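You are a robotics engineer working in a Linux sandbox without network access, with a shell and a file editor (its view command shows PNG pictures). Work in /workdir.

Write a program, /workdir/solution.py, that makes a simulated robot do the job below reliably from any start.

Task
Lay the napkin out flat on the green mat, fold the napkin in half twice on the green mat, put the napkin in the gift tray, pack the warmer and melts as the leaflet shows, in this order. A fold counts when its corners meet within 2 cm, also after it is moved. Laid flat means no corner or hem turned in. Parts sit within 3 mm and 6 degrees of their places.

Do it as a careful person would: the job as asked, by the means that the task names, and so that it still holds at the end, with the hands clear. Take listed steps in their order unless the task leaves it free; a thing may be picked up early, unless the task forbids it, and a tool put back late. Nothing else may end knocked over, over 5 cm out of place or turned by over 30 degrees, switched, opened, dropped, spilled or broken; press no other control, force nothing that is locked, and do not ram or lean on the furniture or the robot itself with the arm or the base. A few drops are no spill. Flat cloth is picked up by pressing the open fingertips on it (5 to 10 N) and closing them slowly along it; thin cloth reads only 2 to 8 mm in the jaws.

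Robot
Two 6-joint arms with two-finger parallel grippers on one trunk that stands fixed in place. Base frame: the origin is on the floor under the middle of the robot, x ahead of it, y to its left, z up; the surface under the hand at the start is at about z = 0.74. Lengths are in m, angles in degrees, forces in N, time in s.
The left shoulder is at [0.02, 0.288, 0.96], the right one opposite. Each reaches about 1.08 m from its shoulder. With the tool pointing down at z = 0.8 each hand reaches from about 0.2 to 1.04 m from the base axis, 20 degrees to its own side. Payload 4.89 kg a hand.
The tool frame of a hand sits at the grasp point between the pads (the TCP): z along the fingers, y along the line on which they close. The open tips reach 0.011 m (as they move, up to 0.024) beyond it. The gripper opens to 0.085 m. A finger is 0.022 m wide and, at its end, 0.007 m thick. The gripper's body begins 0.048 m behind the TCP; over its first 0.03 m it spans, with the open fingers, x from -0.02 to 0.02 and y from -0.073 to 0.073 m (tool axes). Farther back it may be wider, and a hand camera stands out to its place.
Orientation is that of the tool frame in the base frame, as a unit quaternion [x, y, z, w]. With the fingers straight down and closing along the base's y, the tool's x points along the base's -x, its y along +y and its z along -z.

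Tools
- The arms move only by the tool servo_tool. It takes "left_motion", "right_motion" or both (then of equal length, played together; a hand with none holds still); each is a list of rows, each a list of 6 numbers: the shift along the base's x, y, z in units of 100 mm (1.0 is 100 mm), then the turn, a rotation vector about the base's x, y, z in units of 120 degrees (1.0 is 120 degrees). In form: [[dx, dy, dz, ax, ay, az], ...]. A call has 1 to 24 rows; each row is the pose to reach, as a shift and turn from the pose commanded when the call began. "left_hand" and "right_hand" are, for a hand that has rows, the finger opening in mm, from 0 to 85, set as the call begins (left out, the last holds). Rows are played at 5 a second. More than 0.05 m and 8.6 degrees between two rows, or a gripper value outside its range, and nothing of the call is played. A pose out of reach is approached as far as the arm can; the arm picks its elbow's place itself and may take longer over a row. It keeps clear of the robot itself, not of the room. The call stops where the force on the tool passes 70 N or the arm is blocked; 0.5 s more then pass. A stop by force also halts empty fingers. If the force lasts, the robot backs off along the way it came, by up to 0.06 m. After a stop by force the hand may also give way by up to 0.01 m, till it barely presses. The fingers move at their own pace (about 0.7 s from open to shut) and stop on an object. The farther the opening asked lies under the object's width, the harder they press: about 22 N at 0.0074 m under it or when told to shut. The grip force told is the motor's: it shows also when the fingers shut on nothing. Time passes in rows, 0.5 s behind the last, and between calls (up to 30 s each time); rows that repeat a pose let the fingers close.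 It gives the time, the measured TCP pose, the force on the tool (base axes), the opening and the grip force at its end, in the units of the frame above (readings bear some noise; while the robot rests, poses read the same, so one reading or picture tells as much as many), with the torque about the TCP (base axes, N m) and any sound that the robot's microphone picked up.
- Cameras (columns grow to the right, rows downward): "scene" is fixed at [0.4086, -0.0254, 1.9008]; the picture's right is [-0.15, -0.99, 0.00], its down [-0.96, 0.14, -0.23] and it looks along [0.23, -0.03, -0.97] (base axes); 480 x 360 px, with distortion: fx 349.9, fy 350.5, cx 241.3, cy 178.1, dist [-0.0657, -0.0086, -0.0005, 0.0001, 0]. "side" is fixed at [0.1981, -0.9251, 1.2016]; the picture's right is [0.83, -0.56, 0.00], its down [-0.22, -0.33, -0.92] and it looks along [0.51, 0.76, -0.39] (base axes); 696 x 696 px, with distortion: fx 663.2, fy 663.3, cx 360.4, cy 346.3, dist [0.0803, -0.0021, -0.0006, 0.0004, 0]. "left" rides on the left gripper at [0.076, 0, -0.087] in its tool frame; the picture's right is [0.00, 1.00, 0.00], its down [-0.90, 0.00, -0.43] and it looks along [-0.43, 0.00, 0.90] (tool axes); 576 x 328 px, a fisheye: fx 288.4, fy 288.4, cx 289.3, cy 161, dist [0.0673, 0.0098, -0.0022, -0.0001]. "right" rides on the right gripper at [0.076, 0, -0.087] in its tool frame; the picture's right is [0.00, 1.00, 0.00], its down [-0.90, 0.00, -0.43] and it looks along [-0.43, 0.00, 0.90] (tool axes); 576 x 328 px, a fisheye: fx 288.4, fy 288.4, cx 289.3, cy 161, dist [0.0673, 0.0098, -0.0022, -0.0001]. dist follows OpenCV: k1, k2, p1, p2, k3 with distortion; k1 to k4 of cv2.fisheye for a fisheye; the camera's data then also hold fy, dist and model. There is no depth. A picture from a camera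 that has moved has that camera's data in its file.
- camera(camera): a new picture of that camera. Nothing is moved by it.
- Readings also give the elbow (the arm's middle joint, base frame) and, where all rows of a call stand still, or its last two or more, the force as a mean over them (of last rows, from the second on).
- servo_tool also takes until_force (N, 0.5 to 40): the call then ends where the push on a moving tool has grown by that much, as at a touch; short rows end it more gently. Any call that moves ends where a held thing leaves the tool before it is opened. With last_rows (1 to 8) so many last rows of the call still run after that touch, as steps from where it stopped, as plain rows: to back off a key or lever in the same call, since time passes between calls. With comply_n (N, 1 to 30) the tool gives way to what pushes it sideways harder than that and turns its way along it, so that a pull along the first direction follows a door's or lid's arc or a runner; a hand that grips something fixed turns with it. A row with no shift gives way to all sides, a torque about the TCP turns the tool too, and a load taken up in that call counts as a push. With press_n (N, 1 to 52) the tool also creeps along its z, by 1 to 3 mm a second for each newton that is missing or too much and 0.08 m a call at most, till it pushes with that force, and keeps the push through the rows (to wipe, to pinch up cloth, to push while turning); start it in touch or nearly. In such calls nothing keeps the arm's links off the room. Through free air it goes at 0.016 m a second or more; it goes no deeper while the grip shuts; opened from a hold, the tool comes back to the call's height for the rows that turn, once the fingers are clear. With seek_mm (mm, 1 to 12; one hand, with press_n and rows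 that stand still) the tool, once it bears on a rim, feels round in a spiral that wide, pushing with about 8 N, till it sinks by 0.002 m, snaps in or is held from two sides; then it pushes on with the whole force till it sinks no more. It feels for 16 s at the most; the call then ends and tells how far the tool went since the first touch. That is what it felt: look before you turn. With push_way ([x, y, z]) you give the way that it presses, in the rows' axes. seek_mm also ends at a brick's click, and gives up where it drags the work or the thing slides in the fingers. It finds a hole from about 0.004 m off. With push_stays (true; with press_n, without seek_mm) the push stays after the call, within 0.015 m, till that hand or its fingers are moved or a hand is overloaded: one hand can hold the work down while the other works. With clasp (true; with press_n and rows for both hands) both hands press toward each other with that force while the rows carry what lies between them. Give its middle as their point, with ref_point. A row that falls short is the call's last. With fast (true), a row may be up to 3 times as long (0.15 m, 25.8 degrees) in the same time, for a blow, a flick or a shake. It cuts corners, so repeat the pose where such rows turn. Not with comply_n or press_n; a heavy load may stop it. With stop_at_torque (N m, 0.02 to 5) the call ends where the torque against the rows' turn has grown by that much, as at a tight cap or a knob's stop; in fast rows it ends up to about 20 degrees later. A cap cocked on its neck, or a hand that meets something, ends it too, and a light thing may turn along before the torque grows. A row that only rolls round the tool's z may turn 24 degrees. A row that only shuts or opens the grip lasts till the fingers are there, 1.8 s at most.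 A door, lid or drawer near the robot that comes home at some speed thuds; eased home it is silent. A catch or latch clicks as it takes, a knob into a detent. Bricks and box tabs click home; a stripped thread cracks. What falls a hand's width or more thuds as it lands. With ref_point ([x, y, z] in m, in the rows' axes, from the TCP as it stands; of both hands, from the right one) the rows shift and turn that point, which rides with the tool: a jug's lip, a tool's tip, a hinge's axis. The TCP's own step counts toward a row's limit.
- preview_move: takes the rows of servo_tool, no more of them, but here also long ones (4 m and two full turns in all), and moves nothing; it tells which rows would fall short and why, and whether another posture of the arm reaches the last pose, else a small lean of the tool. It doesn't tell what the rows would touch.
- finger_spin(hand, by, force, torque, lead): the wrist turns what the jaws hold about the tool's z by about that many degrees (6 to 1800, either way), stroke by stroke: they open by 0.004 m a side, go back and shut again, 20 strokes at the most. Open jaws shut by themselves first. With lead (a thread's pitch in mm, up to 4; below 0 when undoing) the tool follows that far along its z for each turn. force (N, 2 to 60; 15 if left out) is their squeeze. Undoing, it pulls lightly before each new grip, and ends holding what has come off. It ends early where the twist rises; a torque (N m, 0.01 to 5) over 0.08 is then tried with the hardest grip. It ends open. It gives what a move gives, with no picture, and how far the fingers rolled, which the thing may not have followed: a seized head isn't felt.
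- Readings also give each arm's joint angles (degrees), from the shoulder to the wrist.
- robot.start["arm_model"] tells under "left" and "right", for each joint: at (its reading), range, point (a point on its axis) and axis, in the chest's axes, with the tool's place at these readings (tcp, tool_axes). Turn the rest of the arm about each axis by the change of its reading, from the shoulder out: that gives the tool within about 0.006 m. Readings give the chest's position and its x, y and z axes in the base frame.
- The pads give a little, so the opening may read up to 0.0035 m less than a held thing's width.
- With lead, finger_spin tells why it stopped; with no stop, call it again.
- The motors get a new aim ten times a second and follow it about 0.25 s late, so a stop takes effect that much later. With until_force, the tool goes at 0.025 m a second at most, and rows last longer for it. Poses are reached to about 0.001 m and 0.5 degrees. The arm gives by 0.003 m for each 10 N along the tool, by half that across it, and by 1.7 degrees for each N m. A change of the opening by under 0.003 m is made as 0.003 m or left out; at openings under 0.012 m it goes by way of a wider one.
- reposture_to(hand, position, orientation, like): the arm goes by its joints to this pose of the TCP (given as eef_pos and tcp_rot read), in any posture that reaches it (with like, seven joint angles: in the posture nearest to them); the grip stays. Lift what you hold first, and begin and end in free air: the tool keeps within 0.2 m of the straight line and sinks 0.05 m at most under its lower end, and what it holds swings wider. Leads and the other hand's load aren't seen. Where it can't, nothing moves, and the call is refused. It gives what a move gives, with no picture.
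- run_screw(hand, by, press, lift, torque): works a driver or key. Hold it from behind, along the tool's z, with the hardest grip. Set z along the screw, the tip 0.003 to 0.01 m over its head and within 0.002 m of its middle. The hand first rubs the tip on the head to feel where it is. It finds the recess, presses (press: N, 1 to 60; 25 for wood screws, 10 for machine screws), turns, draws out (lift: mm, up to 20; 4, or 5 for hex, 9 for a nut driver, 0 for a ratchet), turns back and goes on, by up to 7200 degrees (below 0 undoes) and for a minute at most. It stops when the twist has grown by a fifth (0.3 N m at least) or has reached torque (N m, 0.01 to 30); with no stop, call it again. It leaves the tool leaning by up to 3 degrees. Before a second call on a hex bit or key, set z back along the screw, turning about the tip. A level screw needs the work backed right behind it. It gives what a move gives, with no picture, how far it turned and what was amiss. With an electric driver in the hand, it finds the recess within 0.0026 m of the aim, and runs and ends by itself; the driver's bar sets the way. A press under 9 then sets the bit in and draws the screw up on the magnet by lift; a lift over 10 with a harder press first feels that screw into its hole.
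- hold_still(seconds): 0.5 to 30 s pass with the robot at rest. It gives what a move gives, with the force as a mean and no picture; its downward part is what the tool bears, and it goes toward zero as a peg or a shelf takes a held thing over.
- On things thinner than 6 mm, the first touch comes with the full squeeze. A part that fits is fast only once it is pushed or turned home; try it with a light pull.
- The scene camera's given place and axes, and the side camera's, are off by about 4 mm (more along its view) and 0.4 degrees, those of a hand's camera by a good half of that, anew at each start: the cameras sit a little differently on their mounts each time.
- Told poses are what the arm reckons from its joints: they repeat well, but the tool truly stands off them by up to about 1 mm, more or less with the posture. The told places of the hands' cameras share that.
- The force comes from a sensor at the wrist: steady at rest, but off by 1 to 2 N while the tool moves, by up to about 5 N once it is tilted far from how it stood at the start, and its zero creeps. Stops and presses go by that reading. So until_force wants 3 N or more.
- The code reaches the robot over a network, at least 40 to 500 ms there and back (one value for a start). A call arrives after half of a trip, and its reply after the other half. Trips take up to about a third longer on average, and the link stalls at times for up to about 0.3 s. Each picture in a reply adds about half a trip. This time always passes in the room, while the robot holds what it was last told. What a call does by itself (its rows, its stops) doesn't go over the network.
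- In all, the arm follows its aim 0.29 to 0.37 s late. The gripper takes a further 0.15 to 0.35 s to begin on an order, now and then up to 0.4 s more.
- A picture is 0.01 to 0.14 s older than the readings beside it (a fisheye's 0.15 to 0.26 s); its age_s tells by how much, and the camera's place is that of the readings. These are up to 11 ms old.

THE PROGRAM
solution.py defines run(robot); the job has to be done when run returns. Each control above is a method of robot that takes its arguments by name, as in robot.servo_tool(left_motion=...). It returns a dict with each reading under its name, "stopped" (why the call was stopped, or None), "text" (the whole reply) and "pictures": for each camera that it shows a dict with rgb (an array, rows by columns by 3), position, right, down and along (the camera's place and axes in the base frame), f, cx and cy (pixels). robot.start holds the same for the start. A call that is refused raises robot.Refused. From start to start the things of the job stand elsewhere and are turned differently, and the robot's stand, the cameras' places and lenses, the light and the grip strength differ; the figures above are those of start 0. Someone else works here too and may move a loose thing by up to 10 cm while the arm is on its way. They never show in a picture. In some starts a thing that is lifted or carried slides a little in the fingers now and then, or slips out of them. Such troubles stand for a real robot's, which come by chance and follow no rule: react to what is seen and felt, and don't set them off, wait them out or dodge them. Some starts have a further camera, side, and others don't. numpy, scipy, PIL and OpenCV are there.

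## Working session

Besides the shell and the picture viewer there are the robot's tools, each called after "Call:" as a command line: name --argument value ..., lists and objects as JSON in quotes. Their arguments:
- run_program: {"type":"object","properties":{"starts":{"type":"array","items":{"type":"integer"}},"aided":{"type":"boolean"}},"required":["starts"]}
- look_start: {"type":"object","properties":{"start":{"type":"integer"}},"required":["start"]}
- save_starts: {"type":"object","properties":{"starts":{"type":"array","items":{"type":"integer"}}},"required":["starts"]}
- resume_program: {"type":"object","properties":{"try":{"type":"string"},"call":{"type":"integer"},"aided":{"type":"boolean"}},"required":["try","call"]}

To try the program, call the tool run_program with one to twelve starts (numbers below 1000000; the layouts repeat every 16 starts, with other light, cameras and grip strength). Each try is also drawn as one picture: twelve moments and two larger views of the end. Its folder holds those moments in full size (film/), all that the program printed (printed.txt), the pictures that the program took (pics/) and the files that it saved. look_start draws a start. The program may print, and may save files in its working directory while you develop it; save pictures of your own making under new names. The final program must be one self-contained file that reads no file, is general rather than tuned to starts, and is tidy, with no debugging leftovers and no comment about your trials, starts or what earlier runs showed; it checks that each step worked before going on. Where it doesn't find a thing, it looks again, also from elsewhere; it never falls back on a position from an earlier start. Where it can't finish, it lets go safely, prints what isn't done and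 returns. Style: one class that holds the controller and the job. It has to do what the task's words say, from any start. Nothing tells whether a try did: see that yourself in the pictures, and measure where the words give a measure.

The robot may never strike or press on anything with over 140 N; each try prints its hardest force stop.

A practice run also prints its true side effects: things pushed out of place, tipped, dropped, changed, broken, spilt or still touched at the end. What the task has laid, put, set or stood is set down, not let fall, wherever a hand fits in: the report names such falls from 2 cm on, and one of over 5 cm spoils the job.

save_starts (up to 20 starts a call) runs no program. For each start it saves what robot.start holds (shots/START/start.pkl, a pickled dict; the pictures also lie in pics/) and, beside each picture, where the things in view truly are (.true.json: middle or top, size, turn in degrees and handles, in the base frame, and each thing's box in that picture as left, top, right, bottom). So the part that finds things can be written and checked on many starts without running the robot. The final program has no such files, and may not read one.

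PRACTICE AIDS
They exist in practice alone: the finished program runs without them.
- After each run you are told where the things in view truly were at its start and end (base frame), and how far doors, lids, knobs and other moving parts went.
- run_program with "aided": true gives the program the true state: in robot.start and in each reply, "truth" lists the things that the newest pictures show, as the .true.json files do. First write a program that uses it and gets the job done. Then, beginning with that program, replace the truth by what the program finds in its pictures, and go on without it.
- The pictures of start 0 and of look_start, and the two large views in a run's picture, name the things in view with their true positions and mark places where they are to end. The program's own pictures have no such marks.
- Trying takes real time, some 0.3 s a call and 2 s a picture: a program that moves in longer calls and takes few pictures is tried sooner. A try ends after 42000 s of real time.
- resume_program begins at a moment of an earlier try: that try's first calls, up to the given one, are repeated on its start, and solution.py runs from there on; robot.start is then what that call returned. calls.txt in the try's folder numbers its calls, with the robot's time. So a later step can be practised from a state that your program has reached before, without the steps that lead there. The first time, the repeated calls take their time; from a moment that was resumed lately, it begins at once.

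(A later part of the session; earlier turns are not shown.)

```bash
cd /workdir; cat src/d_cloth.py
```

```text
    # ------------------------------------------------------------------ handling the napkin

    def on_mat(self, x, y):
        return self.mat + (x, y)

    def park(self, hand):
        return self.aim(hand, self.on_mat(-0.12, 0.27) if hand == "left" else self.on_mat(-0.17, -0.44), 1.0)

    def survey(self):
        """Look down on the whole mat with the left hand, the right one out of the way."""
        self.go({"left": [self.raised("left", 0.86), self.aim("left", self.on_mat(-0.11, 0.02), 1.17)],
                 "right": [self.raised("right", 0.86), self.park("right")]}, grip=dict.fromkeys(HANDS, 85))
        return self.see_cloth(self.look("left"))

    def right_view(self):
        """Look at the near half of the mat with the right hand, while the left one holds the napkin."""
        self.go({"right": [self.raised("right", 0.86), self.aim("right", self.on_mat(-0.19, -0.12), 1.02, 30)]},
                grip={"right": 85})
        return self.see_cloth(self.look("right"))

    def fingers(self, hand, xy, up, yaw, lean=(0.0, 0.0), opening=0.0):
        """The pose with the fingertips over xy and their lowest corner `up` above the mat."""
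        pose = self.aim(hand, xy, TABLE + up, yaw, lean, finger_reach(opening))
        return pose + np.abs(self.attitude(pose).as_matrix()[2, :2]) @ (0.011, opening / 2 + 0.007) * UP

    def pinch_pose(self, hand, xy, up, yaw):
        """Fingertips level over xy; to reach, the hand leans along its heading and turns outward."""
        out = heading(xy - ARM_AXIS[hand])
        for share in np.linspace(0.0, 1.0, 10):
            way = yaw + share * wrap(out - yaw, 180)
            for slant in np.arange(0, 14 + 20 * share, 2) * np.sign(unit(way) @ unit(out)):
                pose = self.placed(xy, TABLE + up + 0.011 * abs(np.sin(np.radians(slant))), way, slant * unit(way), TIP)
                if self.reaches(hand, pose + 0.07 * UP):
                    return pose
        return pose

    def awkward(self, hand, xy, inward):
        """From 0 up: how badly a hand gets at a place, for its reach and for the leaflet."""
        pose = self.pinch_pose(hand, xy, 0.0, inward)
        by_leaflet = xy[0] > self.mat[0] + 0.17 and xy[1] < self.mat[1] - 0.1
        return abs(wrap(pose[3] - inward, 180)) / 30 + norm(pose[4:]) / 40 + 2 * by_leaflet

    def hover(self, spots, turn=0.0):
        """Open the jaws over spots of the napkin. spots: hand -> (xy, way in which the cloth will leave).

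        turn is how far the hands will have to turn afterwards.
        """
        poses = {}
        for hand, (xy, inward) in spots.items():
            facing = self.facing(hand, xy)
            options = [facing + wrap(inward + flip - facing) for flip in (0, 180)]
            yaw = min(options, key=lambda yaw: max(abs(yaw - facing), abs(yaw + turn - facing), 160))
            poses[hand] = [self.raised(hand, 0.85), self.pinch_pose(hand, xy, 0.075, yaw)]
        return not self.go(poses, grip=dict.fromkeys(spots, 38))

    def nip(self, spots):
        """From hovering, press the open fingertips on the spots and shut them. Returns the hands that got nothing."""
        yaws = {hand: self.pose(hand)[3] + wrap(inward - self.pose(hand)[3], 180) for hand, (_, inward) in spots.items()}
        self.go({hand: self.pinch_pose(hand, xy, 0.005, yaws[hand]) for hand, (xy, _) in spots.items()}, speed=0.15)
        self.bear_down(spots, 6)
        self.stay(spots, grip=0, press_n=6)
        for hand, (_, inward) in spots.items():
            self.twist[hand] = inward - self.pose(hand)[3]
        return self.empty(spots)

    def pinch(self, targets, inset, turn=0.0, corner=True):
        """Pinch the napkin up at points of its outline. targets: hand -> (point, way into the napkin)."""
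        for deeper in (0.0, 0.008):
            spots = {hand: (point + inset * unit(inward), inward) for hand, (point, inward) in targets.items()}
            if not self.hover(spots, turn):
                return False
            for hand, (point, inward) in targets.items():
                cloth = self.see_cloth(self.look(hand))
                near = np.zeros((0, 2)) if cloth is None else cloth["outline"][norm(cloth["outline"] - point) < 0.028]
                if len(near) < 8:
                    return False
                point = near[np.argmin(near @ unit(inward) if corner else norm(near - point))]
                spots[hand] = (point + (inset + deeper) * unit(inward), inward)
            targets = {hand: targets[hand] for hand in self.nip(spots)}
            if not targets:
                return True
            self.let_go(targets)
        return False

    def bear_down(self, hands, force):
        for _ in range(4):
            self.stay(hands, 3, press_n=force)
            if all(self.now[hand + "_ft_force"][2] > 0.7 * force for hand in hands):
                break

    def holds(self, hand, thinnest=0.0003):
        return thinnest < self.width(hand) < 0.018 and self.now[hand + "_grasp_force"] > 1.2

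    def empty(self, hands):
        """The hands that have shut on next to nothing, once their fingers have come to rest."""
        if any(self.now[hand + "_grasp_force"] < 5 for hand in hands):
            self.stay(hands)
        return [hand for hand in hands if not self.holds(hand, 0.0011)]

    def holding(self, hand, xy, up, inward):
        """A pose with the fingertips `up` over xy and the held cloth leaving them along inward."""
        now = self.pose(hand)[3]
        aside = 200 * max(xy[1] - 0.24, 0.0) * (hand == "right")
        return self.aim(hand, xy, TABLE + up, now + wrap(inward - self.twist[hand] - now), (0.0, aside), TIP)

    def abreast(self, middle, up, way, span, splay=45):
        """Poses for both hands on one edge of the napkin, which lies square to way."""
        side = 1 if -135 < wrap(way) <= 45 else -1
        return {hand: self.holding(hand, middle + sign * span / 2 * unit(way + 90), up, way - sign * splay)
                for hand, sign in (("left", side), ("right", -side))}

    def carry(self, stations, speed=0.22):
        """Take the napkin through stations; tells whether the hands still hold it."""
        stopped = self.go({hand: [station[hand] for station in stations] for hand in stations[0]}, speed=speed)
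        return not stopped and all(self.holds(hand) for hand in stations[0])

    def grip_point(self, hand):
        pose = self.pose(hand)
        return pose[:3] + self.attitude(pose).apply([0.0, 0.0, TIP])

    def grip_middle(self):
        return (self.grip_point("left")[:2] + self.grip_point("right")[:2]) / 2

    def span(self):
        return norm(self.grip_point("left")[:2] - self.grip_point("right")[:2])

    def tension(self):
        across = unit(heading(self.grip_point("left") - self.grip_point("right")))
        return (np.array(self.now["right_ft_force"]) - self.now["left_ft_force"])[:2] @ across / 2

    def tauten(self, station, span, most, step):
        """Move the hands apart until the cloth between them pulls. station: span -> poses. Returns the span then."""
        while self.tension() < 0.8 and span < most:
            span = min(span + step, most)
            if not self.carry([station(span)]):
                return None
        return span

    def let_go(self, hands):
        self.stay(hands, grip=36)
        self.go({hand: self.raised(hand, 0.85) for hand in hands})

    def smooth_corners(self):
        """Open the jaws on the held corners and stroke those outward."""
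        self.bear_down(HANDS, 3)
        self.stay(HANDS, grip=30, press_n=3)
        poses = {hand: self.pose(hand) for hand in HANDS}
        self.go({hand: pose - np.pad(0.02 * unit(pose[3] + self.twist[hand]), (0, 4)) for hand, pose in poses.items()},
                0.03, press_n=3)
        self.go({hand: self.raised(hand, 0.85) for hand in HANDS})

    def abandon(self):
        """Lay whatever is still held down on the mat."""
        lifted = [hand for hand in HANDS if self.holds(hand) and self.pose(hand)[2] > TABLE + 0.08]
        others = [hand for hand in HANDS if hand not in lifted]
        if others:
            self.let_go(others)
        if lifted:
            poses = {hand: self.pose(hand) for hand in lifted}
            middle = np.mean([pose[:2] for pose in poses.values()], 0)
            if others:
                self.go({others[0]: [self.raised(others[0], 0.9), self.park(others[0])]})
            self.go({hand: [self.raised(hand, TABLE + 0.4)]
                     + [self.aim(hand, pose[:2] - middle + self.on_mat(x, 0.02), TABLE + up, pose[3])
                        for x, up in ((-0.18, 0.4), (0.08, 0.04))] for hand, pose in poses.items()})
            self.let_go(lifted)

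    # ------------------------------------------------------------------ spreading the napkin

    def trail(self, cloth, tip):
        """Hang the napkin by a tip in front of the table and draw it back over the edge.

        Its lowest corner is wiped out straight and ends nearest to the robot.
        """
        inward, fill = self.inward_at(cloth, tip)
        facing = self.facing("left", self.mat)
        yaw = facing + wrap(inward - facing)
        turn = min((wrap(-160 - inward) + more for more in (-360, 0, 360)),
                   key=lambda turn: min(max(abs(yaw + flip - facing), abs(yaw + flip + turn - facing), 160)
                                        for flip in (-180, 0, 180)) + abs(turn) / 1000)
        self.note("tip", cloth, [tip])
        if not self.pinch({"left": (tip, inward)}, 0.027 if fill > 0.2 else 0.034, turn):
            return False
        yaw = self.pose("left")[3]

        def at(xy, up, share=1.0):
            return {"left": self.aim("left", xy, TABLE + up, yaw + share * turn, ahead=TIP)}

        brink = self.on_mat(-0.35, -0.1)
        return (self.carry([at(tip + 0.04 * unit(inward), 0.15, 0.0), at(self.on_mat(-0.1, -0.04), 0.47, 0.0)])
                and self.carry([at(brink, 0.47), at(brink, 0.21)])
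                and self.carry([at(self.on_mat(-0.15, -0.08), 0.2), at(self.on_mat(0.11, 0.04), 0.09),
                                at(self.on_mat(0.23, 0.12), 0.015)]))

    def open_up(self, cloth):
        """From any heap to a napkin that lies roughly square."""
        def bluntness(point):
            inward, fill = self.inward_at(cloth, point)
            return fill + 0.1 * self.awkward("left", point, inward) + 0.3 * sum(norm(point - old) < 0.04 for old in self.tips_tried)

        tip = min(cloth["outline"][::4], key=bluntness)
        self.tips_tried.append(tip)
        for _ in range(4):
            if not self.trail(cloth, tip):
                return False
            cloth, grip = self.right_view(), self.grip_point("left")[:2]
            if cloth is None:
                return False
            tip = cloth["outline"][np.argmax(norm(cloth["outline"] - grip))]
            self.note(f"trail L={norm(tip - grip):.3f}", cloth, [tip])
            if norm(tip - grip) > 0.4:
                break
            self.let_go(["left"])
            self.go({"right": self.park("right")})
        else:
            return False

        ring = cloth["outline"][np.abs(norm(cloth["outline"] - tip) - 0.095) < 0.002]
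        hem = ring[np.argmin(ring @ unit(heading(grip - tip) + 90))]
        if not self.pinch({"right": (hem, self.inward_at(cloth, hem, 0.03)[0])}, 0.015, corner=False):
            return False
        span = self.span() - 0.005

        def at(x, up):
            return self.abreast(self.on_mat(x, span / 2 - 0.14), up, 0, span, splay=80)

        if not (self.carry([{hand: self.raised(hand, 0.9) for hand in HANDS}, at(-0.1, 0.31)])
                and self.carry([at(-0.34, 0.31), at(-0.34, 0.19)])
                and self.carry([at(-0.17, 0.18), at(0.07, 0.04), at(0.11, 0.012)])):
            return False
        line = heading(self.grip_point("left") - self.grip_point("right"))
        self.let_go(["right"])
        cloth, grip = self.right_view(), self.grip_point("left")[:2]
        if cloth is None:
            return False
        tip = cloth["outline"][np.argmax(cloth["outline"] @ unit(line + 90))]
        self.note(f"corner d={norm(tip - grip):.3f}", cloth, [tip])
        return (0.22 < norm(tip - grip) < 0.35 and self.pinch({"right": (tip, self.inward_at(cloth, tip)[0])}, INSET)
                and self.lay(0, min(self.span(), 0.275)))

    def lay(self, way, span):
        """With two neighbouring corners held, hang the napkin and lay it out along x."""
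        high = self.on_mat(-0.03, 0.0)
        if not self.carry([{hand: self.raised(hand, 0.86) for hand in HANDS}, self.abreast(high, 0.34, way, span)]):
            return False
        span = self.tauten(lambda wide: self.abreast(high, 0.34, way, wide), span, NAPKIN + 0.003 - 1.41 * INSET, 0.007)
        if span is None:
            return False
        self.note(f"hang span {span:.3f}", side=True)

        def at(x, up):
            return self.abreast(self.on_mat(x, 0.0 if way else 0.02), up, way, span)

        if way:
            laid = (self.carry([at(-0.34, 0.34), at(-0.34, 0.24)])
                    and self.carry([at(-0.15, 0.22), at(0.075, 0.05), at(0.115, 0.008)]))
        else:
            laid = (self.carry([at(0.17, 0.315)])
                    and self.carry([at(0.15, 0.29), at(0.06, 0.245), at(-0.15, 0.04), at(-0.172, 0.006)]))
        if laid:
            self.smooth_corners()
        return laid

    @staticmethod
    def hem_targets(corners, first):
        """Which hand takes which end of the hem that runs from the corner `first` to the next one."""
        one, other = corners[first]["tip"], corners[(first + 1) % 4]["tip"]
        way = heading(other - one) + 90
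        ends = [(one, way - 45), (other, way + 45)]
        return dict(zip(HANDS, ends[::-1] if first in (1, 2) else ends))

    def spread(self, cloth):
        """One step toward a flat napkin: lay it again by its best hem, or open it up from a tip."""
        corners, (sides, _) = self.corners(cloth), self.measure(cloth)

        def doubt(first):
            targets = self.hem_targets(corners, first).items()
            return (min(corners[first]["flaw"], 2) + min(corners[(first + 1) % 4]["flaw"], 2)
                    + abs(sides[first] - NAPKIN) / 0.02 + max(sides[first - 2] - min(sides[first - 1], sides[first - 3]) - 0.02, 0) / 0.02
                    + 0.7 * self.hems_tried.count(first) + 0.3 * (first > 0)
                    + sum(self.awkward(hand, point + 0.03 * unit(inward), inward) for hand, (point, inward) in targets))

        first = min(range(4), key=doubt)
        if cloth["area"] > 0.062 and sides[first] > 0.24 and len(self.hems_tried) < (5 if cloth["area"] > 0.09 else 3):
            self.hems_tried.append(first)
            self.w("hem", first, [round(doubt(k), 1) for k in range(4)])
            return (self.pinch(self.hem_targets(corners, first), INSET, 90 * (first % 2))
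                    and self.lay(180 * (first in (1, 2)), min(self.span(), 0.29)))
        self.hems_tried = []
        return self.open_up(cloth)

    # ------------------------------------------------------------------ folding and stowing the napkin

    def drape(self, cloth):
        """The first fold: pinch both ends of the middle line, let the halves hang together and draw them down."""
        corners = self.corners(cloth)
        hems = {"left": corners[2:], "right": corners[:2]}

        def spots():
            far, near = (np.mean([corner["tip"] for corner in hems[hand]], 0) + (0.0, 0.0015) for hand in HANDS)
            line = heading(near - far)
            return {"left": (far + 0.02 * unit(line), line), "right": (near - 0.02 * unit(line), line + 180)}

        if not self.hover(spots()):
            return False
        for hand in HANDS:
            seen = self.see_cloth(self.look(hand))
            hems[hand] = [seen and self.corner_near(seen, corner["tip"], corner["inward"], 0.025) for corner in hems[hand]]
            if not all(hems[hand]):
                return False
        self.note("tips " + str([np.round((k["tip"] - self.mat) * 1000).astype(int).tolist() for h in HANDS for k in hems[h]]))
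        if self.nip(spots()):
            return False
        start, span = self.grip_middle(), self.span() + 0.004
        goal = self.on_mat(-0.025, np.interp(self.mat[1], [0.15, 0.25], [-0.1, -0.13]))

        def at(origin, left, up, wide=None):
            return self.abreast(origin + (0.0, left), up, -90, wide or span, splay=90)

        if not self.carry([at(start, 0.0, 0.06, self.span()), at(start, 0.0, 0.19), at(goal, 0.215, 0.19)], 0.15):
            return False
        span = self.tauten(lambda wide: at(goal, 0.215, 0.19, wide), span, span + 0.016, 0.004)
        self.note(f"hang {span}", side=True)
        if span is None or not self.carry([at(goal, 0.205, 0.16), at(goal, 0.135, 0.135), at(goal, 0.09, 0.1),
                                           at(goal, 0.0, 0.011)], 0.14):
            return False
        self.stay(HANDS, grip=24)
        self.carry([at(goal, -0.04, 0.009), at(goal, -0.045, 0.09)], 0.12)
        return True

    def side_by_side(self, middle, up, line, span, tilt=0.0, opening=0.0, apart=(0.0, 0.0)):
        """Poses for both hands on a line from left to right, their jaws closing across it and tilted ahead.

        The wrists lean apart by two angles. To keep a tilt, a hand that would fall short leans along the line.
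        """
        poses = {}
        for hand, side, yaw, least in zip(HANDS, (-1, 1), (line, line + 180), apart):
            for pitch in least + np.arange(0, 22 if tilt else 1, 2):
                lean = tilt * unit(line + 90) + pitch * unit(yaw)
                poses[hand] = self.fingers(hand, middle + side * span / 2 * unit(line), up, yaw, lean, opening)
                if np.allclose(poses[hand][4:], lean):
                    break
        return poses

    def ends_seen(self, ends, inward):
        """The left and the right end of an edge again, each from the hand that is over it. None if not there."""
        across = unit(heading(ends[1] - ends[0]))
        found = [self.square_corner(self.see_cloth(self.look(hand)), end, np.array([side * across, unit(inward)]))
                 for hand, end, side in zip(HANDS, ends, (1, -1))]
        self.note("ends " + str([None if f is None else np.round((f - self.mat) * 1000, 1).tolist() for f in [*ends, *found]]))
        return None if any(end is None for end in found) else np.array(found)

    def with_inner_fingers_still(self, opening, **options):
        """Change the opening of both hands so that the fingers on the napkin's side keep their place."""
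        inward = unit(heading(self.grip_point("right") - self.grip_point("left")) + 90)
        for hand in HANDS:
            options[hand + "_motion"] = [[*(5 * (self.width(hand) - max(opening, 0.004)) * inward).tolist(), 0.0, 0.0, 0.0, 0.0]]
            options[hand + "_hand"] = 1000 * opening
        self.call("servo_tool", **options)

    def sweep(self, cloth, openings, tilt, inset, span):
        """Pin the napkin with one finger of each hand and sweep all layers of its near edge up against that finger.

        The left hand stands `inset` from the edge's left end. Returns where the two ends lay, or None.
        """
        ends = np.array([corner["tip"] for corner in self.corners(cloth)[:2]])

        def at(up):
            line = heading(ends[1] - ends[0])
            middle = ends[0] + (inset + span / 2) * unit(line) + (openings[0] / 2 - 0.008) * unit(line + 90)
            return self.side_by_side(middle, up, line, span, tilt, openings[0])

        if self.go({hand: [self.raised(hand, 0.86), pose] for hand, pose in at(0.05).items()},
                   grip=dict.fromkeys(HANDS, 1000 * openings[0])):
            return None
        ends = self.ends_seen(ends, heading(ends[1] - ends[0]) + 90)
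        if ends is None or self.go(at(0.003), 0.15):
            return None
        self.bear_down(HANDS, 5)
        for opening in [*openings[1:], 0.0]:
            self.with_inner_fingers_still(opening, press_n=5)
        self.stay(HANDS, 3)
        empty = self.empty(HANDS)
        self.note(f"swept {self.width('left')} {self.width('right')}", shot=True)
        return None if empty else ends

    def turn_over(self, cloth):
        """The second fold: carry the near end over to the far one and stroke its hems out."""
        far = np.array([corner["tip"] for corner in self.corners(cloth)[:1:-1]])
        near = self.sweep(cloth, [0.044], 3, self.FOLD_INSET, 0.152 - self.FOLD_INSET)
        if near is None:
            return False
        start, span, line = self.grip_middle(), self.span(), heading(near[1] - near[0])
        from_left = (start - near[0]) @ unit(line)

        def lifted(ahead, up):
            return self.side_by_side(start + ahead * unit(line + 90), up, line, span)

        def landed(ahead, up, opening=0.0, wider=0.0):
            way = heading(far[1] - far[0])
            middle = far[0] + (from_left - wider / 2) * unit(way) + (ahead - 0.033) * unit(way + 90)
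            return self.side_by_side(middle, up, way, span + wider, 0.0, opening)

        if not self.carry([lifted(0.01, 0.025), lifted(0.04, 0.06), lifted(0.09, 0.1)], 0.16):
            return False
        below = self.see_cloth(self.look("left"))
        self.note("lifted", below)
        if below is not None and (((below["outline"] - near[0]) @ unit(line + 90)) < 0.045).sum() > 40:
            self.carry([lifted(0.04, 0.06), lifted(0.01, 0.025), lifted(0.0, 0.008)], 0.16)
            return False
        for stations in ([lifted(0.15, 0.11), landed(-0.05, 0.075)], None):
            if not self.carry(stations or [landed(-0.018, 0.035)], 0.16):
                return False
            again = self.ends_seen(far, heading(far[1] - far[0]) - 90)
            far = far if again is None else again
        if not self.carry([landed(0.0, 0.008)], 0.1):
            return False
        self.go(landed(0.0, 0.008, 0.04), grip=dict.fromkeys(HANDS, 40))
        self.note("opened", shot=True)
        out = self.FOLD_INSET - 0.009
        self.carry([landed(ahead, up, 0.04, share * out) for ahead, up, share in
                    ((0.016, 0.01, 0.0), (0.024, 0.022, 0.3), (0.035, 0.02, 0.7), (0.042, 0.013, 0.9), (0.046, 0.006, 1.0))], 0.06)
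        self.bear_down(HANDS, 3)
        self.note("stroked", shot=True)
        self.carry([landed(0.046, 0.05, 0.04, out)], 0.1)
        return True

    def stow(self, cloth):
        """Take the folded napkin by its last fold, swing it toward the tray and draw it over the rim into the bay."""
        deep = self.DEEP
        ends = self.sweep(cloth, np.linspace(deep + 0.008, 0.016, 4), self.TILT, 0.016, 0.142)
        if ends is None:
            return False
        start, span, line = self.grip_middle(), self.span(), heading(ends[1] - ends[0])
        square = np.degrees(self.tray[5])

        def held(middle, up, way, share=1.0):
            return self.side_by_side(middle, up, way, span - 0.006 * share, apart=(13 * share, 5.5 * share))

        def swung(turn):
            way = (self.on_tray(BAY + 0.004, 0.22) - start) * (unit(turn)[1], 1 - unit(turn)[0])
            return held(start + way, 0.01, line + (square - line) * turn / 90, np.clip(turn / 60 - 0.25, 0, 1))

        def over_bay(left, up):
            return held(self.on_tray(BAY + 0.004, left), up, square)

        if not self.carry([swung(turn) for turn in range(0, 91, 15)], 0.1):
            return False
        self.note(f"swung {self.width('left')} {self.width('right')}", side=True)
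        end = deep - NAPKIN / 4 - 0.008
        if not self.carry([over_bay(0.145, 0.054), over_bay(0.06, 0.054)], 0.1):
            return False
        self.note("over", side=True)
        if not self.carry([over_bay(end + 0.02, 0.036), over_bay(end, 0.024)], 0.08):
            return False
        self.note("landed", side=True, shot=True)
        for opening in (0.028, deep - 0.008):
            self.with_inner_fingers_still(opening, press_n=3)
        self.note("unpleated", shot=True)
        self.go({hand: self.pose(hand) + 0.09 * UP for hand in HANDS}, 0.12)
        return True

    def is_stowed(self, widest):
        """Whether the napkin lies within the bay as a square that is no wider than widest."""
        bay, turn = self.on_tray(BAY, 0.0), np.degrees(self.tray[5])
        self.go({"left": self.park("left")})
        self.go({"right": self.aim("right", bay - (0.02, 0.0), 0.98)}, grip={"right": 85})
        xy = grid(bay, 0.17, 0.17, CELL)
        mask = largest(self.napkin_mask(self.watch(), xy, TABLE + 0.022))
        if mask.sum() * CELL ** 2 < 0.7 * (NAPKIN / 2) ** 2:
            self.note("stowed: not seen")
            return False
        sides = np.array(cv2.minAreaRect(xy[mask].astype(np.float32) * 1000)[1]) / 1000
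        farthest = np.abs((xy[mask] - bay) @ np.column_stack([unit(turn), unit(turn + 90)])).max()
        self.note(f"stowed {np.round(sides * 1000)} {farthest:.3f}", side=True)
        return sides.max() < widest and farthest < 0.116

    def fetch(self):
        """Find the napkin where it is off the mat and bring it back."""
        self.go({"left": [self.raised("left", 0.9), self.park("left")]})
        for pic in self.overviews():
            xy = grid(self.on_mat(-0.05, -0.35), 0.24, 0.35, CELL)
            depth = ndimage.distance_transform_edt(self.napkin_mask(pic, xy, TABLE + 0.025)) * CELL
            if depth.max() > 0.025:
                break
        else:
            return False
        spot = xy.reshape(-1, 2)[np.argmax(depth)]
        self.move(self.raised("right", 0.95), self.pinch_pose("right", spot, 0.08, 0), opening=0.05)
        self.move(self.pinch_pose("right", spot, 0.0, 0), speed=0.025, until_force=4)
        self.bear_down(["right"], 8)
        self.stay(["right"], grip=0, press_n=8)
        if not self.empty(["right"]):
            self.move(self.raised("right", 0.9))
        self.abandon()
        return True
```

```bash
cd /workdir; cat src/g_job.py src/z_dev.py src/x_common.py src/run25.py src/run24.py
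```

```text
    # ------------------------------------------------------------------ the job

    def find_mat(self):
        pics = [self.unmasked(camera, self.robot.start["pictures"][camera]) for camera in ("scene", "left")]
        for xy in ((0.55, 0.15), (0.7, 0.35), (0.7, 0.0)):
            self.mat = self.spot_mat(pics)
            if self.mat is not None:
                return True
            pics.append(self.view(np.array(xy), 1.15, 0, "left"))
        return False

    def get_bearings(self):
        """Find the mat and the tray, and learn how both hand cameras sit."""
        if not self.find_mat():
            return False
        self.go({"left": self.park("left")})
        if not self.find_tray():
            return False
        self.go({"right": [self.raised("right", 0.95), self.aim("right", self.on_mat(-0.2, -0.62), 1.0)]})
        self.fit_sockets("left")
        return True

    def pack_napkin(self):
        """Spread, fold and stow the napkin. Each look at it decides what comes next."""
        folds = None
        while self.now["clock"] < NAPKIN_TIME:
            cloth = self.survey()
            if cloth is None:
                folds = None
                if not self.fetch():
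                    return False
                continue
            slack = np.interp(self.now["clock"], [400, 900], [0.0, 0.005])
            before, folds = folds, 0 if self.is_flat(cloth, slack) else None
            for times in (1, 2):
                if before in (times - 1, times) and self.is_folded(cloth, times, slack):
                    folds = times
            self.describe(cloth, folds)
            if folds is None:
                done = self.spread(cloth)
            elif folds < 2:
                self.hems_tried = []
                done = self.turn_over(cloth) if folds else self.drape(cloth)
            else:
                done = self.find_tray() and self.stow(cloth)
                if done and self.is_stowed(0.23):
                    return True
            if not done:
                self.note("abandon", shot=True)
                self.abandon()
        return False

    def clear_hands(self):
        self.go({hand: [self.raised(hand, 0.9), self.park(hand)] for hand in HANDS})

    def work(self):
        steps = {"finding the mat and the tray": self.get_bearings, "the napkin": self.pack_napkin,
                 "finding the sockets": self.find_tray}
        steps.update({"the " + name: partial(self.pack, name) for name in PARTS})
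        try:
            for name, step in list(steps.items()):
                if not step():
                    break
                del steps[name]
        except self.robot.Refused as refusal:
            print("The robot refused a move:", refusal)
            self.put_down()
        if self.mat is not None:
            self.clear_hands()
        print("Not done: " + ", ".join(steps) if steps else "The gift tray is packed.")

    def put_down(self):
        """Lower whatever a hand still holds until it touches, and let it go."""
        for hand in HANDS:
            if self.now[hand + "_grasp_force"] > 2:
                pose = self.pose(hand)
                self.go({hand: pose + (TABLE + TIP - pose[2]) * UP}, speed=0.025, until_force=5)
                self.stay([hand], grip=min(1000 * self.width(hand) + 12, 85))


def run(robot):
    GiftPacker(robot).work()


import time, json, os
class Dev(GiftPacker):
    CAP=5400; STEPS=[]; BACK=0.037; IRON=True
    STROKE=[(0.016,0.01,0.0),(0.024,0.022,0.004),(0.035,0.02,0.01),(0.042,0.013,0.014),(0.046,0.006,0.016)]
    def __init__(self, robot):
        super().__init__(robot); self.t0=time.time(); self.k=0; self.truth=robot.start.get('truth'); self.logf=open('log.txt','w'); self.released=None; self.npic=0
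    def w(self,*a): print(f"[{time.time()-self.t0:.0f}s c{self.now['clock']}]",*a,file=self.logf,flush=True)
    def call(self,name,**a):
        if time.time()-self.t0>self.CAP: raise TimeoutError
        r=super().call(name,**a); n=self.now
        self.w('  ',name,{k:(len(v) if k.endswith('motion') else v) for k,v in a.items()},'STOP '+str(r) if r else '',*[f"|{h[0]} {np.round(self.pose(h),4).tolist()[:3]}{np.round(self.pose(h)[3:]).tolist()} F{n[h+'_ft_force']} w{n[h+'_width']} g{n[h+'_grasp_force']}" for h in HANDS if h+'_motion' in a])
        known=('clock','left','right','chest')
        for line in n['text'].split('\n'):
            if not line.startswith(known): self.w('      TEXT',line[:300])
        return r
    def look(self,camera):
        r=self.robot.camera(camera=camera); self.truth=r.get('truth') or self.truth; self.npic+=1
        self.w('   look',camera,self.npic); self.pic=self.unmasked(camera,r['pictures'][camera])
        with open('truth.txt','a') as f: print(json.dumps({'cam':camera,'n':self.npic,'pos':list(self.pic['position']),'truth':r.get('truth'),'mat':None if self.mat is None else list(self.mat),**{h:[list(self.pose(h)),self.width(h)] for h in HANDS}}),file=f)
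        return self.pic
    def shots(self,hands=HANDS):
        for h in hands: self.look(h)
    def true(self,name):
        for t in self.truth or []:
            if t['name']==name and 'top' not in t: return t
    def describe(self,cloth,folds):
        corners,(sides,stray)=self.corners(cloth),self.measure(cloth)
        self.note(f"SEEN {folds} "+" ".join("%.1f"%c["flaw"] for c in corners)+f" {np.round(sides*1000).astype(int)} {stray:.3f}",cloth,[c["tip"] for c in corners])
    def note(self,text,cloth=None,marks=(),side=False,shot=False):
        if shot: self.shots()
        if side:
            try: self.look('side')
            except Exception: self.look('scene')
        n=self.true('napkin'); self.k+=1
        self.w(f'N{self.k}',text,'' if cloth is None else f"area {cloth['area']:.4f}",'' if not n else f"TRUE open {n['lies_open']} top {n['top_z']} "+str(np.round((np.array(n['own_corners'])-[*self.mat,TABLE])*1000).astype(int).tolist()))
        if cloth is not None:
            im=cloth['rgb'].astype(np.uint8).copy(); o=cloth['xy'][0,0]
            px=lambda p:(int((p[1]-o[1])/CELL),int((p[0]-o[0])/CELL))
            for p in marks: cv2.circle(im,px(p),7,(0,0,255),2)
            if n:
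                for p in n['own_corners']: cv2.circle(im,px(p),3,(0,255,255),-1)
            im=np.ascontiguousarray(im[::-1,::-1][50:,40:]); cv2.putText(im,text[:30],(3,50),0,0.7,(255,255,255),2)
            cv2.imwrite(f'n{self.k:02d}.png',im[...,::-1])
TN={'tealight':'beeswax tealight','warmer':'melt warmer','dish':'warmer dish',**{k+' melt':k+' wax melt' for k in ('red','pink','orange','purple','green')}}
def _report(self,name,what,state,*more):
    t=self.true(TN[name])
    self.w('P',name,what,None if state is None else f"{np.round(state[:3]*1000,1).tolist()} tilt {tilt_of(state):.0f}",*more,'' if not t else f"TRUE {t['centre']} {t['tilt']}"+('' if state is None else f" err {np.round((state[:3]-t['centre'])*1000,1).tolist()}"))
Dev.report=_report; Dev.OFF={}
def _go(self,paths,speed=0.24,grip=None,**o):
    r=GiftPacker.go(self,paths,speed,grip,**o)
    for h,p in paths.items():
        d=self.pose(h)-np.atleast_2d(p)[-1]
        if not r and (norm(d[:3])>0.004 or norm(d[3:])>2.5): self.w('SHORT',h,np.round(d,3).tolist())
    return r
Dev.go=_go
def start_no(): return int(os.getcwd().split('start')[-1].split('_')[0].split('/')[0]) if 'start' in os.getcwd() else 0

def reach(w): return 0.0245-0.057*(0.9954-np.sqrt(1-(w/114-0.096)**2))
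def tn(c,text,cam='scene'):
    c.look(cam); c.note(text)
def tc(c): return np.array(c.true('napkin')['own_corners'])[:,:2]
def pair(c,mid,up,line,span,pitch,lean=(0,0),ahead=TIP,yaws=None):
    """hands on a line that runs from the left hand to the right one"""
    out={}
    for h,s,way,p in (('left',-1,line,pitch[0]),('right',1,line+180,pitch[1])):
        now=c.pose(h)[3] if yaws is None else yaws[h]
        out[h]=c.aim(h,mid+s*span/2*unit(line),TABLE+up+0.011*abs(np.sin(np.radians(p))),now+wrap(way-now,180),p*unit(way)+lean,ahead)
    return out
def shift(c,v,dz=0.0,**k):
    row=[[*(v*10).tolist(),dz*10,0,0,0]]
    return c.call('servo_tool',left_motion=row,right_motion=row,**k)
def scoop(c,a,b,inward,deep,gap,tilt,pitch,yaws,force=4,steps=1):
    """a, b: points of the fold for left and right; inward: way into the cloth"""
    line=heading(b-a); span=norm(b-a); w=(deep+gap)*1000; u=unit(inward); mid=(a+b)/2+(deep-gap)/2*u
    c.go({h:[c.raised(h,0.84),p] for h,p in pair(c,mid,0.05,line,span,pitch,tilt*u,yaws=yaws).items()},grip=dict.fromkeys(HANDS,w))
    c.go(pair(c,mid,0.005,line,span,pitch,tilt*u),0.15); c.bear_down(HANDS,force); c.shots()
    if steps>1:
        shift(c,u*(w-16)/2000,left_hand=16.0,right_hand=16.0,press_n=force); w=16; c.shots()
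    shift(c,u*(w/2000-0.002),left_hand=0.0,right_hand=0.0,press_n=force); c.shots(); c.note('scooped')
def scoop2(c,a,b,inward,deep,gap,tilt,pitch,yaws,force=4,mid_w=36,more=5):
    line=heading(b-a); span=norm(b-a); w=(deep+gap)*1000; u=unit(inward); mid=(a+b)/2+(deep-gap)/2*u
    c.go({h:[c.raised(h,0.84),p] for h,p in pair(c,mid,0.05,line,span,pitch,tilt*u,yaws=yaws).items()},grip=dict.fromkeys(HANDS,w))
    c.go(pair(c,mid,0.004+reach(w)-TIP,line,span,pitch,tilt*u),0.15); c.bear_down(HANDS,force); c.shots()
    shift(c,u*(w-mid_w)/2000,left_hand=float(mid_w),right_hand=float(mid_w),press_n=force); c.shots(); c.note('half')
    row=[[*(u*(mid_w/2000-0.004)*10).tolist(),0,more*u[1]/120,-more*u[0]/120,0]]
    c.call('servo_tool',left_motion=row,right_motion=row,left_hand=0.0,right_hand=0.0,press_n=force); c.shots(); c.note('scooped')
def gather(c,hands,w,force=3.2,step=4.5):
    c.bear_down(hands,force)
    for o in np.linspace(w,13,int(round((w-13)/step))+1)[1:]: c.stay(hands,grip=o,press_n=force)
    c.stay(hands,grip=0,press_n=force)
def smooth(c,hands,w,way,force=3.2,steps=4):
    """open under press while the inner finger stays put"""
    c.bear_down(hands,force)
    for o in np.linspace(14,w,steps):
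        a={}
        for h in hands:
            a[h+'_motion']=[[*(unit(way)*(o/1000-c.width(h))*5).tolist(),0,0,0,0]]; a[h+'_hand']=float(o)
        c.call('servo_tool',press_n=force,**a)
def tipat(c,h,xy,up,way,pitch=0.0,w=0.0):
    now=c.pose(h)[3]
    return c.aim(h,xy,TABLE+up+0.011*abs(np.sin(np.radians(pitch))),now+wrap(way-now,180),pitch*unit(way),reach(w) if w else TIP)
def probe(c,poses):
    a={}
    for h,p in poses.items():
        o=c.pose(h); a[h+'_motion']=[[*((p[:3]-o[:3])*10).tolist(),*((c.attitude(p)*c.attitude(o).inv()).as_rotvec(degrees=True)/120).tolist()]]
    try: return c.robot.preview_move(**a)['text'][:200]
    except Exception as e: return repr(e)
def plough(c,edges,inward,deep,stack,pitch,yaws,force=5,gap=0.008,step=0.007):
    """edges: hand -> point of the edge"""
    u=unit(inward)
    def geo(h,w,lift):
        th=np.arcsin(min(lift/(w+0.007),0.2)); p=pitch[h]
        return c.aim(h,edges[h]+(deep-w/2)*u,TABLE+(w/2+0.007)*np.sin(th)+0.011*abs(np.sin(np.radians(p))),yaws[h],np.degrees(th)*u+p*unit(yaws[h]),reach(w*1000))
    w0=deep+gap; P={h:geo(h,w0,stack+0.0005) for h in edges}; up=lambda z: np.array([0,0,z,0,0,0])
    if c.go({h:[c.raised(h,0.84),P[h]+up(0.04)] for h in edges},grip=dict.fromkeys(edges,w0*1000)): return False
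    c.go({h:P[h]+up(0.002) for h in edges},0.15); c.bear_down(edges,force)
    ws=list(np.linspace(w0,0.013,int(round((w0-0.013)/step))+1)[1:])+[0.004]
    for k,w in enumerate(ws):
        a={}
        for h in edges:
            Q=geo(h,w,stack+0.0005+0.0002*k)
            a[h+'_motion']=[[*((Q[:3]-P[h][:3])*10).tolist(),*((c.attitude(Q)*c.attitude(P[h]).inv()).as_rotvec(degrees=True)/120).tolist()]]; a[h+'_hand']=float(w*1000*(w>0.01)); P[h]=Q
        c.call('servo_tool',press_n=force,**a)
        if k==1: c.look('left'); c.note('half')
    c.shots(); c.note('ploughed')
    return True
def setup(robot):
    c=Dev(robot); c.fits=[]; c.mat=np.array([0.748,0.296]); c.tray=state_at([0.6816,-0.056,0.0])
    c.camera_errors={'right':np.array([-2.0,-1.8,1.9,3.2,-6.3,-2.3])/1000,'left':np.array([0.8,1.8,-1.2,-0.5,-1.8,-2.8])/1000}
    return c
def run(robot):
    c=setup(robot); H=0.08; DO=0.03; PL=25; PR=10
    cloth=c.see_cloth(c.look('left')); c.note('SEEN 1',cloth); K=c.corners(cloth)
    hems={'left':[K[0],K[3]],'right':[K[1],K[2]]}
    def ends(): return [np.mean([k['tip'] for k in hems[h]],0) for h in HANDS]
    Q,P=ends(); line=heading(P-Q); u=unit(line)
    L=lambda xy,up,p,w=0.0: c.fingers('left',xy,up,line,p*u,w)
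    R=lambda xy,up,p,w=0.0: c.fingers('right',xy,up,line+180,-p*u,w)
    c.go({'left':[c.raised('left',0.86),L(Q-0.01*u,0.075,10,0.046)],'right':[c.raised('right',0.86),R(P-0.016*u,0.075,PR,0.038)]},grip={'left':46,'right':38})
    for h in HANDS:
        seen=c.see_cloth(c.look(h)); hems[h]=[c.corner_near(seen,k['tip'],k['inward'],0.025) or k for k in hems[h]]
    Q,P=ends(); line=heading(P-Q); u=unit(line); c.note('tips '+str([np.round((k['tip']-c.mat)*1000).astype(int).tolist() for h in HANDS for k in hems[h]]))
    G=P-0.016*u; r=norm(G-Q)
    c.go({'right':R(G,0.004,PR,0.038)},0.15); c.bear_down(['right'],6); c.stay(['right'],grip=0,press_n=6); c.empty(['right'])
    c.shots(); c.note(f"pinched {c.width('right')}")
    up=lambda h: R(Q+(np.sqrt(r*r-(h+0.012)**2)+0.003)*u,h,PR*(1-h/H))
    c.go({'right':[up(H/3),up(2*H/3),up(H)]},0.1)
    seen=c.see_cloth(c.look('left')); c.look('right'); o=seen['outline']; o=o[np.abs((o-Q)@unit(line+90))<0.006]; Q2=Q+((o-Q)@u).min()*u
    c.note(f'tent {np.round((Q2-Q)*1000)}',seen,[Q2],side=True)
    S=Q2+(DO+0.011*np.cos(np.radians(PL)))*u
    c.go({'left':[L(S-0.012*u,0.03,PL,0.046),L(S,0.004,PL,0.046)]},0.12); c.shots(); c.note('astride',side=True)
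    c.stay(['left'],grip=0); c.empty(['left']); c.shots(); c.note(f"gripped {c.width('left')}",side=True)
    a,b=c.grip_point('left'),c.grip_point('right'); span=norm(a-b); c.w('span',span)
    def at(x,up,wide=0.0): 
        m=np.array([x,0.0]); e=P-0.016*u+m
        return {'left':L(e-(span+wide)*u,up,4),'right':R(e,up+0.001,PR)}
    mid={'left':L(b[:2]-span*np.cos(np.radians(15))*u,0.07,10),'right':R(b[:2],0.1,5)}
    c.carry([mid,at(0,0.15),at(0,0.19)],0.12); c.note('up',side=True)
    g=0.02
    c.carry([at(g-0.215,0.19)],0.15); c.shots(); c.note(f'hang {c.tension():.1f}',side=True)
    c.carry([at(g-0.205,0.16),at(g-0.135,0.135),at(g-0.09,0.1),at(g,0.011)],0.14); c.shots(); c.note('laid',side=True)
    c.stay(HANDS,grip=30); c.shots(); c.note('opened')
    c.go({h:c.pose(h)+0.04*UP for h in HANDS},0.1); c.shots(); c.note('clear',side=True)
def run(robot):
    c=Dev(robot); c.fits=[]; j=start_no(); c.CAP=5400
    c.FOLD_INSET=(0.033,0.044)[j%2]; c.DEEP,c.TILT=((0.056,2.4),(0.076,1.9))[j//2%2]
    c.w('VAR',c.FOLD_INSET,c.DEEP)
    try: c.work()
    except TimeoutError: print('cap')
```

```bash
cd /workdir; cat fq.py; python3 fq.py runs/037 2>&1 | cut -c1-220 | head -90; cat sh.py; cat pk.py | head -40
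```

```text
import re,glob,sys,numpy as np,ast
# fq.py RUN : accuracy by stage, corners in layer order
for d in sorted(glob.glob(sys.argv[1]+'_*')):
    L=open(d+'/log.txt').read().split('\n'); print('==',d[-7:],L[0].split('VAR')[-1]); line=''; order=None; swept=0
    for l in L:
        m=re.match(r'\[\d+s c([\d.]+)\] N\d+ (.*?) ?(area [\d.]+)? ?TRUE open (\S+) top (\S+) (\[\[.*\]\])',l)
        if not m: continue
        t=m.group(2); C=np.array(ast.literal_eval(m.group(6))); D=np.linalg.norm(C[:,None]-C,axis=-1); D2=np.linalg.norm((C[:,None]-C)[...,:2],axis=-1)
        f=lambda C:''.join('(%d,%d,%d)'%tuple(c) for c in C)
        if t.startswith('SEEN 0'):
            i=np.argsort(C[:,0]); n=i[:2][np.argsort(C[i[:2],1])]; fa=i[2:][np.argsort(C[i[2:],1])]; order=[fa[0],fa[1],n[1],n[0]]
            print('  flat',m.group(4),f(C[order]),[int(D2[order[k],order[(k+1)%4]]) for k in range(4)])
        elif order is None: continue
        elif t.startswith('SEEN 1'): print('  f1',f(C[order]),int(D[order[0],order[1]]),int(D[order[2],order[3]])); swept=0
        elif t.startswith('swept') and D.max()>150: print('   sw',t[6:],f(C[order[2:]]))
        elif t.startswith('SEEN 2') and not swept: print('  f2',f(C[order]),f'{D.max():.0f}/{D2.max():.0f}'); swept=1
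        elif t.startswith(('swept','swung','landed','unpl','stowed')): print(f'   {t[:4]} {D.max():.0f}/{D2.max():.0f}',f(C[order]) if t.startswith('stowed') and 'not' not in t else '',end='\n' if t.startswith('stowed') else '')
== start64  0.033 0.056
  flat 0.96 (120,-154,1)(116,179,1)(-211,185,4)(-209,-144,10) [333, 327, 329, 329]
  f1 (148,44,1)(141,51,1)(-188,51,7)(-186,42,1) 9 11
  f1 (148,44,1)(141,51,1)(-188,51,7)(-186,42,1) 9 11
  f1 (148,44,1)(141,51,1)(-188,51,7)(-186,42,1) 9 11
   sw 0.0036 0.0028 (-156,24,21)(-152,30,15)
  f2 (158,30,1)(152,37,1)(176,26,9)(146,39,10) 33/33
   swep 33/33    swun 33/33 == start65  0.044 0.056
  flat 0.97 (111,-165,7)(125,159,1)(-208,177,8)(-219,-151,9) [324, 333, 328, 330]
  f1 (148,37,1)(140,50,4)(-192,49,7)(-186,49,1) 15 8
   sw 0.0023 0.0023 (-167,36,9)(-161,38,3)
  f2 (147,40,1)(140,51,2)(151,41,21)(138,43,12) 24/15
   swep 24/16    swun 25/18    land 27/22    unpl 26/22    stow 26/22 (-193,-274,19)(-199,-289,21)(-182,-275,35)(-186,-289,32)
== start66  0.033 0.076
  flat 0.98 (124,-145,3)(127,185,1)(-209,189,1)(-208,-145,7) [330, 336, 334, 332]
  f1 (143,46,1)(142,53,1)(-194,53,3)(-191,48,1) 7 6
   sw 0.0029 0.0021 (-157,39,6)(-157,35,1)
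  f2 (131,46,1)(126,56,2)(144,47,14)(133,41,8) 23/20
   swep 25/21    swun 24/24    land 28/24    unpl 27/24    stow 27/24 (-177,-268,19)(-185,-273,19)(-174,-255,36)(-183,-277,31)
== start67  0.044 0.076
== start68  0.033 0.056
== start69  0.044 0.056
  flat 0.96 (118,-137,5)(120,192,2)(-194,191,1)(-213,-138,1) [329, 314, 329, 331]
  f1 (134,16,1)(133,23,3)(-193,12,7)(-200,10,5) 7 7
   sw 0.0027 0.0032 (-177,4,15)(-183,1,9)
  f2 (131,17,1)(129,24,1)(128,25,16)(130,21,16) 17/9
   swep 19/8    swun 21/9    land 32/25    unpl 32/25    stow 32/25 (-179,-267,19)(-189,-289,21)(-181,-292,39)(-178,-289,40)
== start70  0.033 0.076
  flat 0.97 (124,-162,1)(125,169,1)(-207,182,5)(-209,-149,4) [331, 332, 331, 333]
  f1 (150,14,2)(138,21,1)(-193,23,4)(-187,21,1) 13 7
   sw 0.0023 0.0032 (-159,7,23)(-165,12,1)
  f2 (139,26,1)(127,31,2)(149,21,3)(128,21,17) 25/24
   swep 29/26    swun 34/30    land 35/33    unpl 35/33    stow 35/33 (-196,-274,19)(-199,-290,19)(-189,-261,23)(-195,-293,36)
== start71  0.044 0.076
  flat 0.97 (154,-160,1)(179,163,1)(-151,195,4)(-177,-136,1) [323, 331, 332, 331]
  f1 (143,41,7)(139,52,6)(-194,54,4)(-189,51,1) 11 6
   sw 0.0024 0.0032 (-174,48,14)(-169,40,1)
  f2 (135,40,3)(131,51,1)(148,46,4)(118,36,22) 36/32
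   swep 35/30    swun 34/31    land 31/28    unpl 33/28    stow 33/28 (-194,-281,20)(-201,-284,19)(-199,-269,24)(-190,-296,40)
== start72  0.033 0.056
  flat 0.97 (161,-151,16)(157,174,3)(-178,162,1)(-164,-170,6) [325, 335, 332, 325]
  f1 (139,42,1)(141,49,7)(-194,52,3)(-195,45,1) 9 7
   sw 0.0027 0.0087 (-154,39,40)(-158,31,11)
  f2 (150,39,1)(152,46,1)(155,42,5)(136,31,18) 28/22
   swep 28/22    swun 30/26    land 29/24    unpl 30/25    stow 30/25 (-182,-273,19)(-185,-274,19)(-184,-273,23)(-181,-298,35)
== start73  0.044 0.056
  flat 0.97 (129,-154,10)(125,171,1)(-204,178,13)(-201,-154,2) [325, 329, 332, 330]
  f1 (147,15,1)(137,21,1)(-195,22,10)(-189,19,2) 11 10
   sw 0.0027 0.0036 (-172,2,9)(-171,6,1)
  f2 (132,14,1)(122,20,1)(152,6,5)(134,14,13) 33/33
   swep 33/33    swun 35/34    land 35/34    unpl 38/37    stow 38/37 (-194,-268,19)(-195,-284,19)(-173,-254,25)(-187,-282,31)
== start74  0.033 0.076
  flat 0.97 (129,-132,3)(118,203,1)(-208,192,14)(-205,-138,5) [335, 326, 330, 334]
  f1 (139,51,1)(139,53,1)(-189,49,18)(-193,48,3) 2 15
   sw 0.0033 0.0026 (-170,37,18)(-164,44,0)
  f2 (145,40,1)(145,41,2)(164,28,5)(156,23,17) 26/23
   swep 26/24    swun 19/15    land 17/12    unpl 17/16    stow 17/16 (-183,-270,19)(-183,-271,20)(-176,-262,32)(-183,-276,35)
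== start75  0.044 0.076
  flat 0.97 (114,-131,28)(120,187,3)(-212,179,1)(-206,-154,9) [318, 332, 333, 320]
  f1 (113,5,1)(140,52,13)(-194,51,3)(-191,48,1) 55 4
   sw 0.0024 0.0024 (-181,24,12)(-158,31,9)
  f2 (108,12,1)(135,48,2)(161,36,11)(147,31,11) 59/58
   swep 59/59    swun 58/56    land 30/28    unpl 30/29    stow 30/29 (-184,-270,19)(-191,-276,23)(-178,-250,32)(-180,-271,36)
import sys,re,cv2,numpy as np,pk,solution as S
# sh.py OUT run size cols half_side half_hand notes... : crops of all pictures taken just before the listed notes (numbers)
out,d,size,cols,hs,hh=sys.argv[1],sys.argv[2],int(sys.argv[3]),int(sys.argv[4]),float(sys.argv[5]),float(sys.argv[6]); want=sys.argv[7:]
looks=pk.looks(d); ims=[]; last={}; got={}
for l in open(d+'/log.txt'):
    m=re.search(r'look (\w+) (\d+)',l)
    if m: last[m.group(1)[0:2]]=int(m.group(2))
    m=re.match(r'\[\d+s c[\d.]+\] N(\d+) (\S+)',l)
    if m: got[m.group(1)]=(m.group(2),dict(last))
for w in want:
    k=re.match(r'\d+',w).group(); name,last=got[k]
    for cam in w[len(k):] or 'lrs':
        f,t=looks[last[{'l':'le','r':'ri','s':'si','c':'sc'}[cam]]-1]; p=pk.load(f); rgb=p['rgb'][...,::-1].copy()
        n=pk.things(t).get('napkin'); C=np.array(n['own_corners']) if n else np.zeros((0,3))
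        if cam in 'sc':
            P=np.array(n['centre']) if n else np.array(t['left'][0][:3]); u=S.project(p,P); h=hs*p['f']/np.linalg.norm(P-p['position'])
        else: u=np.array([289,164]); h=hh
        s=size/2/h; im=cv2.warpAffine(rgb,np.array([[s,0,size/2-s*u[0]],[0,s,size/2-s*u[1]]]),(size,size),flags=cv2.INTER_CUBIC)
        for j,c in enumerate(S.project(p,C) if n else []):
            q=np.clip((c-u)*s+size/2,-999,9999).astype(int); cv2.circle(im,tuple(q.tolist()),2,(255,255,0),-1); cv2.putText(im,'abcd'[j],(int(q[0])+3,int(q[1])-2),0,0.4,(255,0,0),1)
        cv2.putText(im,f'{k} {name} {cam}',(2,14),0,0.5,(0,255,255),1); ims.append(im)
while len(ims)%cols: ims.append(ims[0]*0)
cv2.imwrite(out,np.vstack([np.hstack(ims[k:k+cols]) for k in range(0,len(ims),cols)]))
import numpy as np, cv2, json, glob, os
from PIL import Image
def load(path):
    p=json.load(open(path[:-4]+'.json'))
    for k in ('position','right','down','along','dist'): p[k]=np.array(p[k],float)
    p['rgb']=np.array(Image.open(path).convert('RGB')); p.setdefault('model','pinhole'); return p
def looks(run):
    T=[json.loads(l) for l in open(run+'/truth.txt')]
    fs=sorted(f for f in glob.glob(run+'/pics/*.png') if not os.path.basename(f).startswith('000'))
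    return [(f,t) for f,t in zip(fs,T)]
def things(t): return {x['name']+('_top' if 'top' in x else ''):x for x in (t['truth'] or [])}
```

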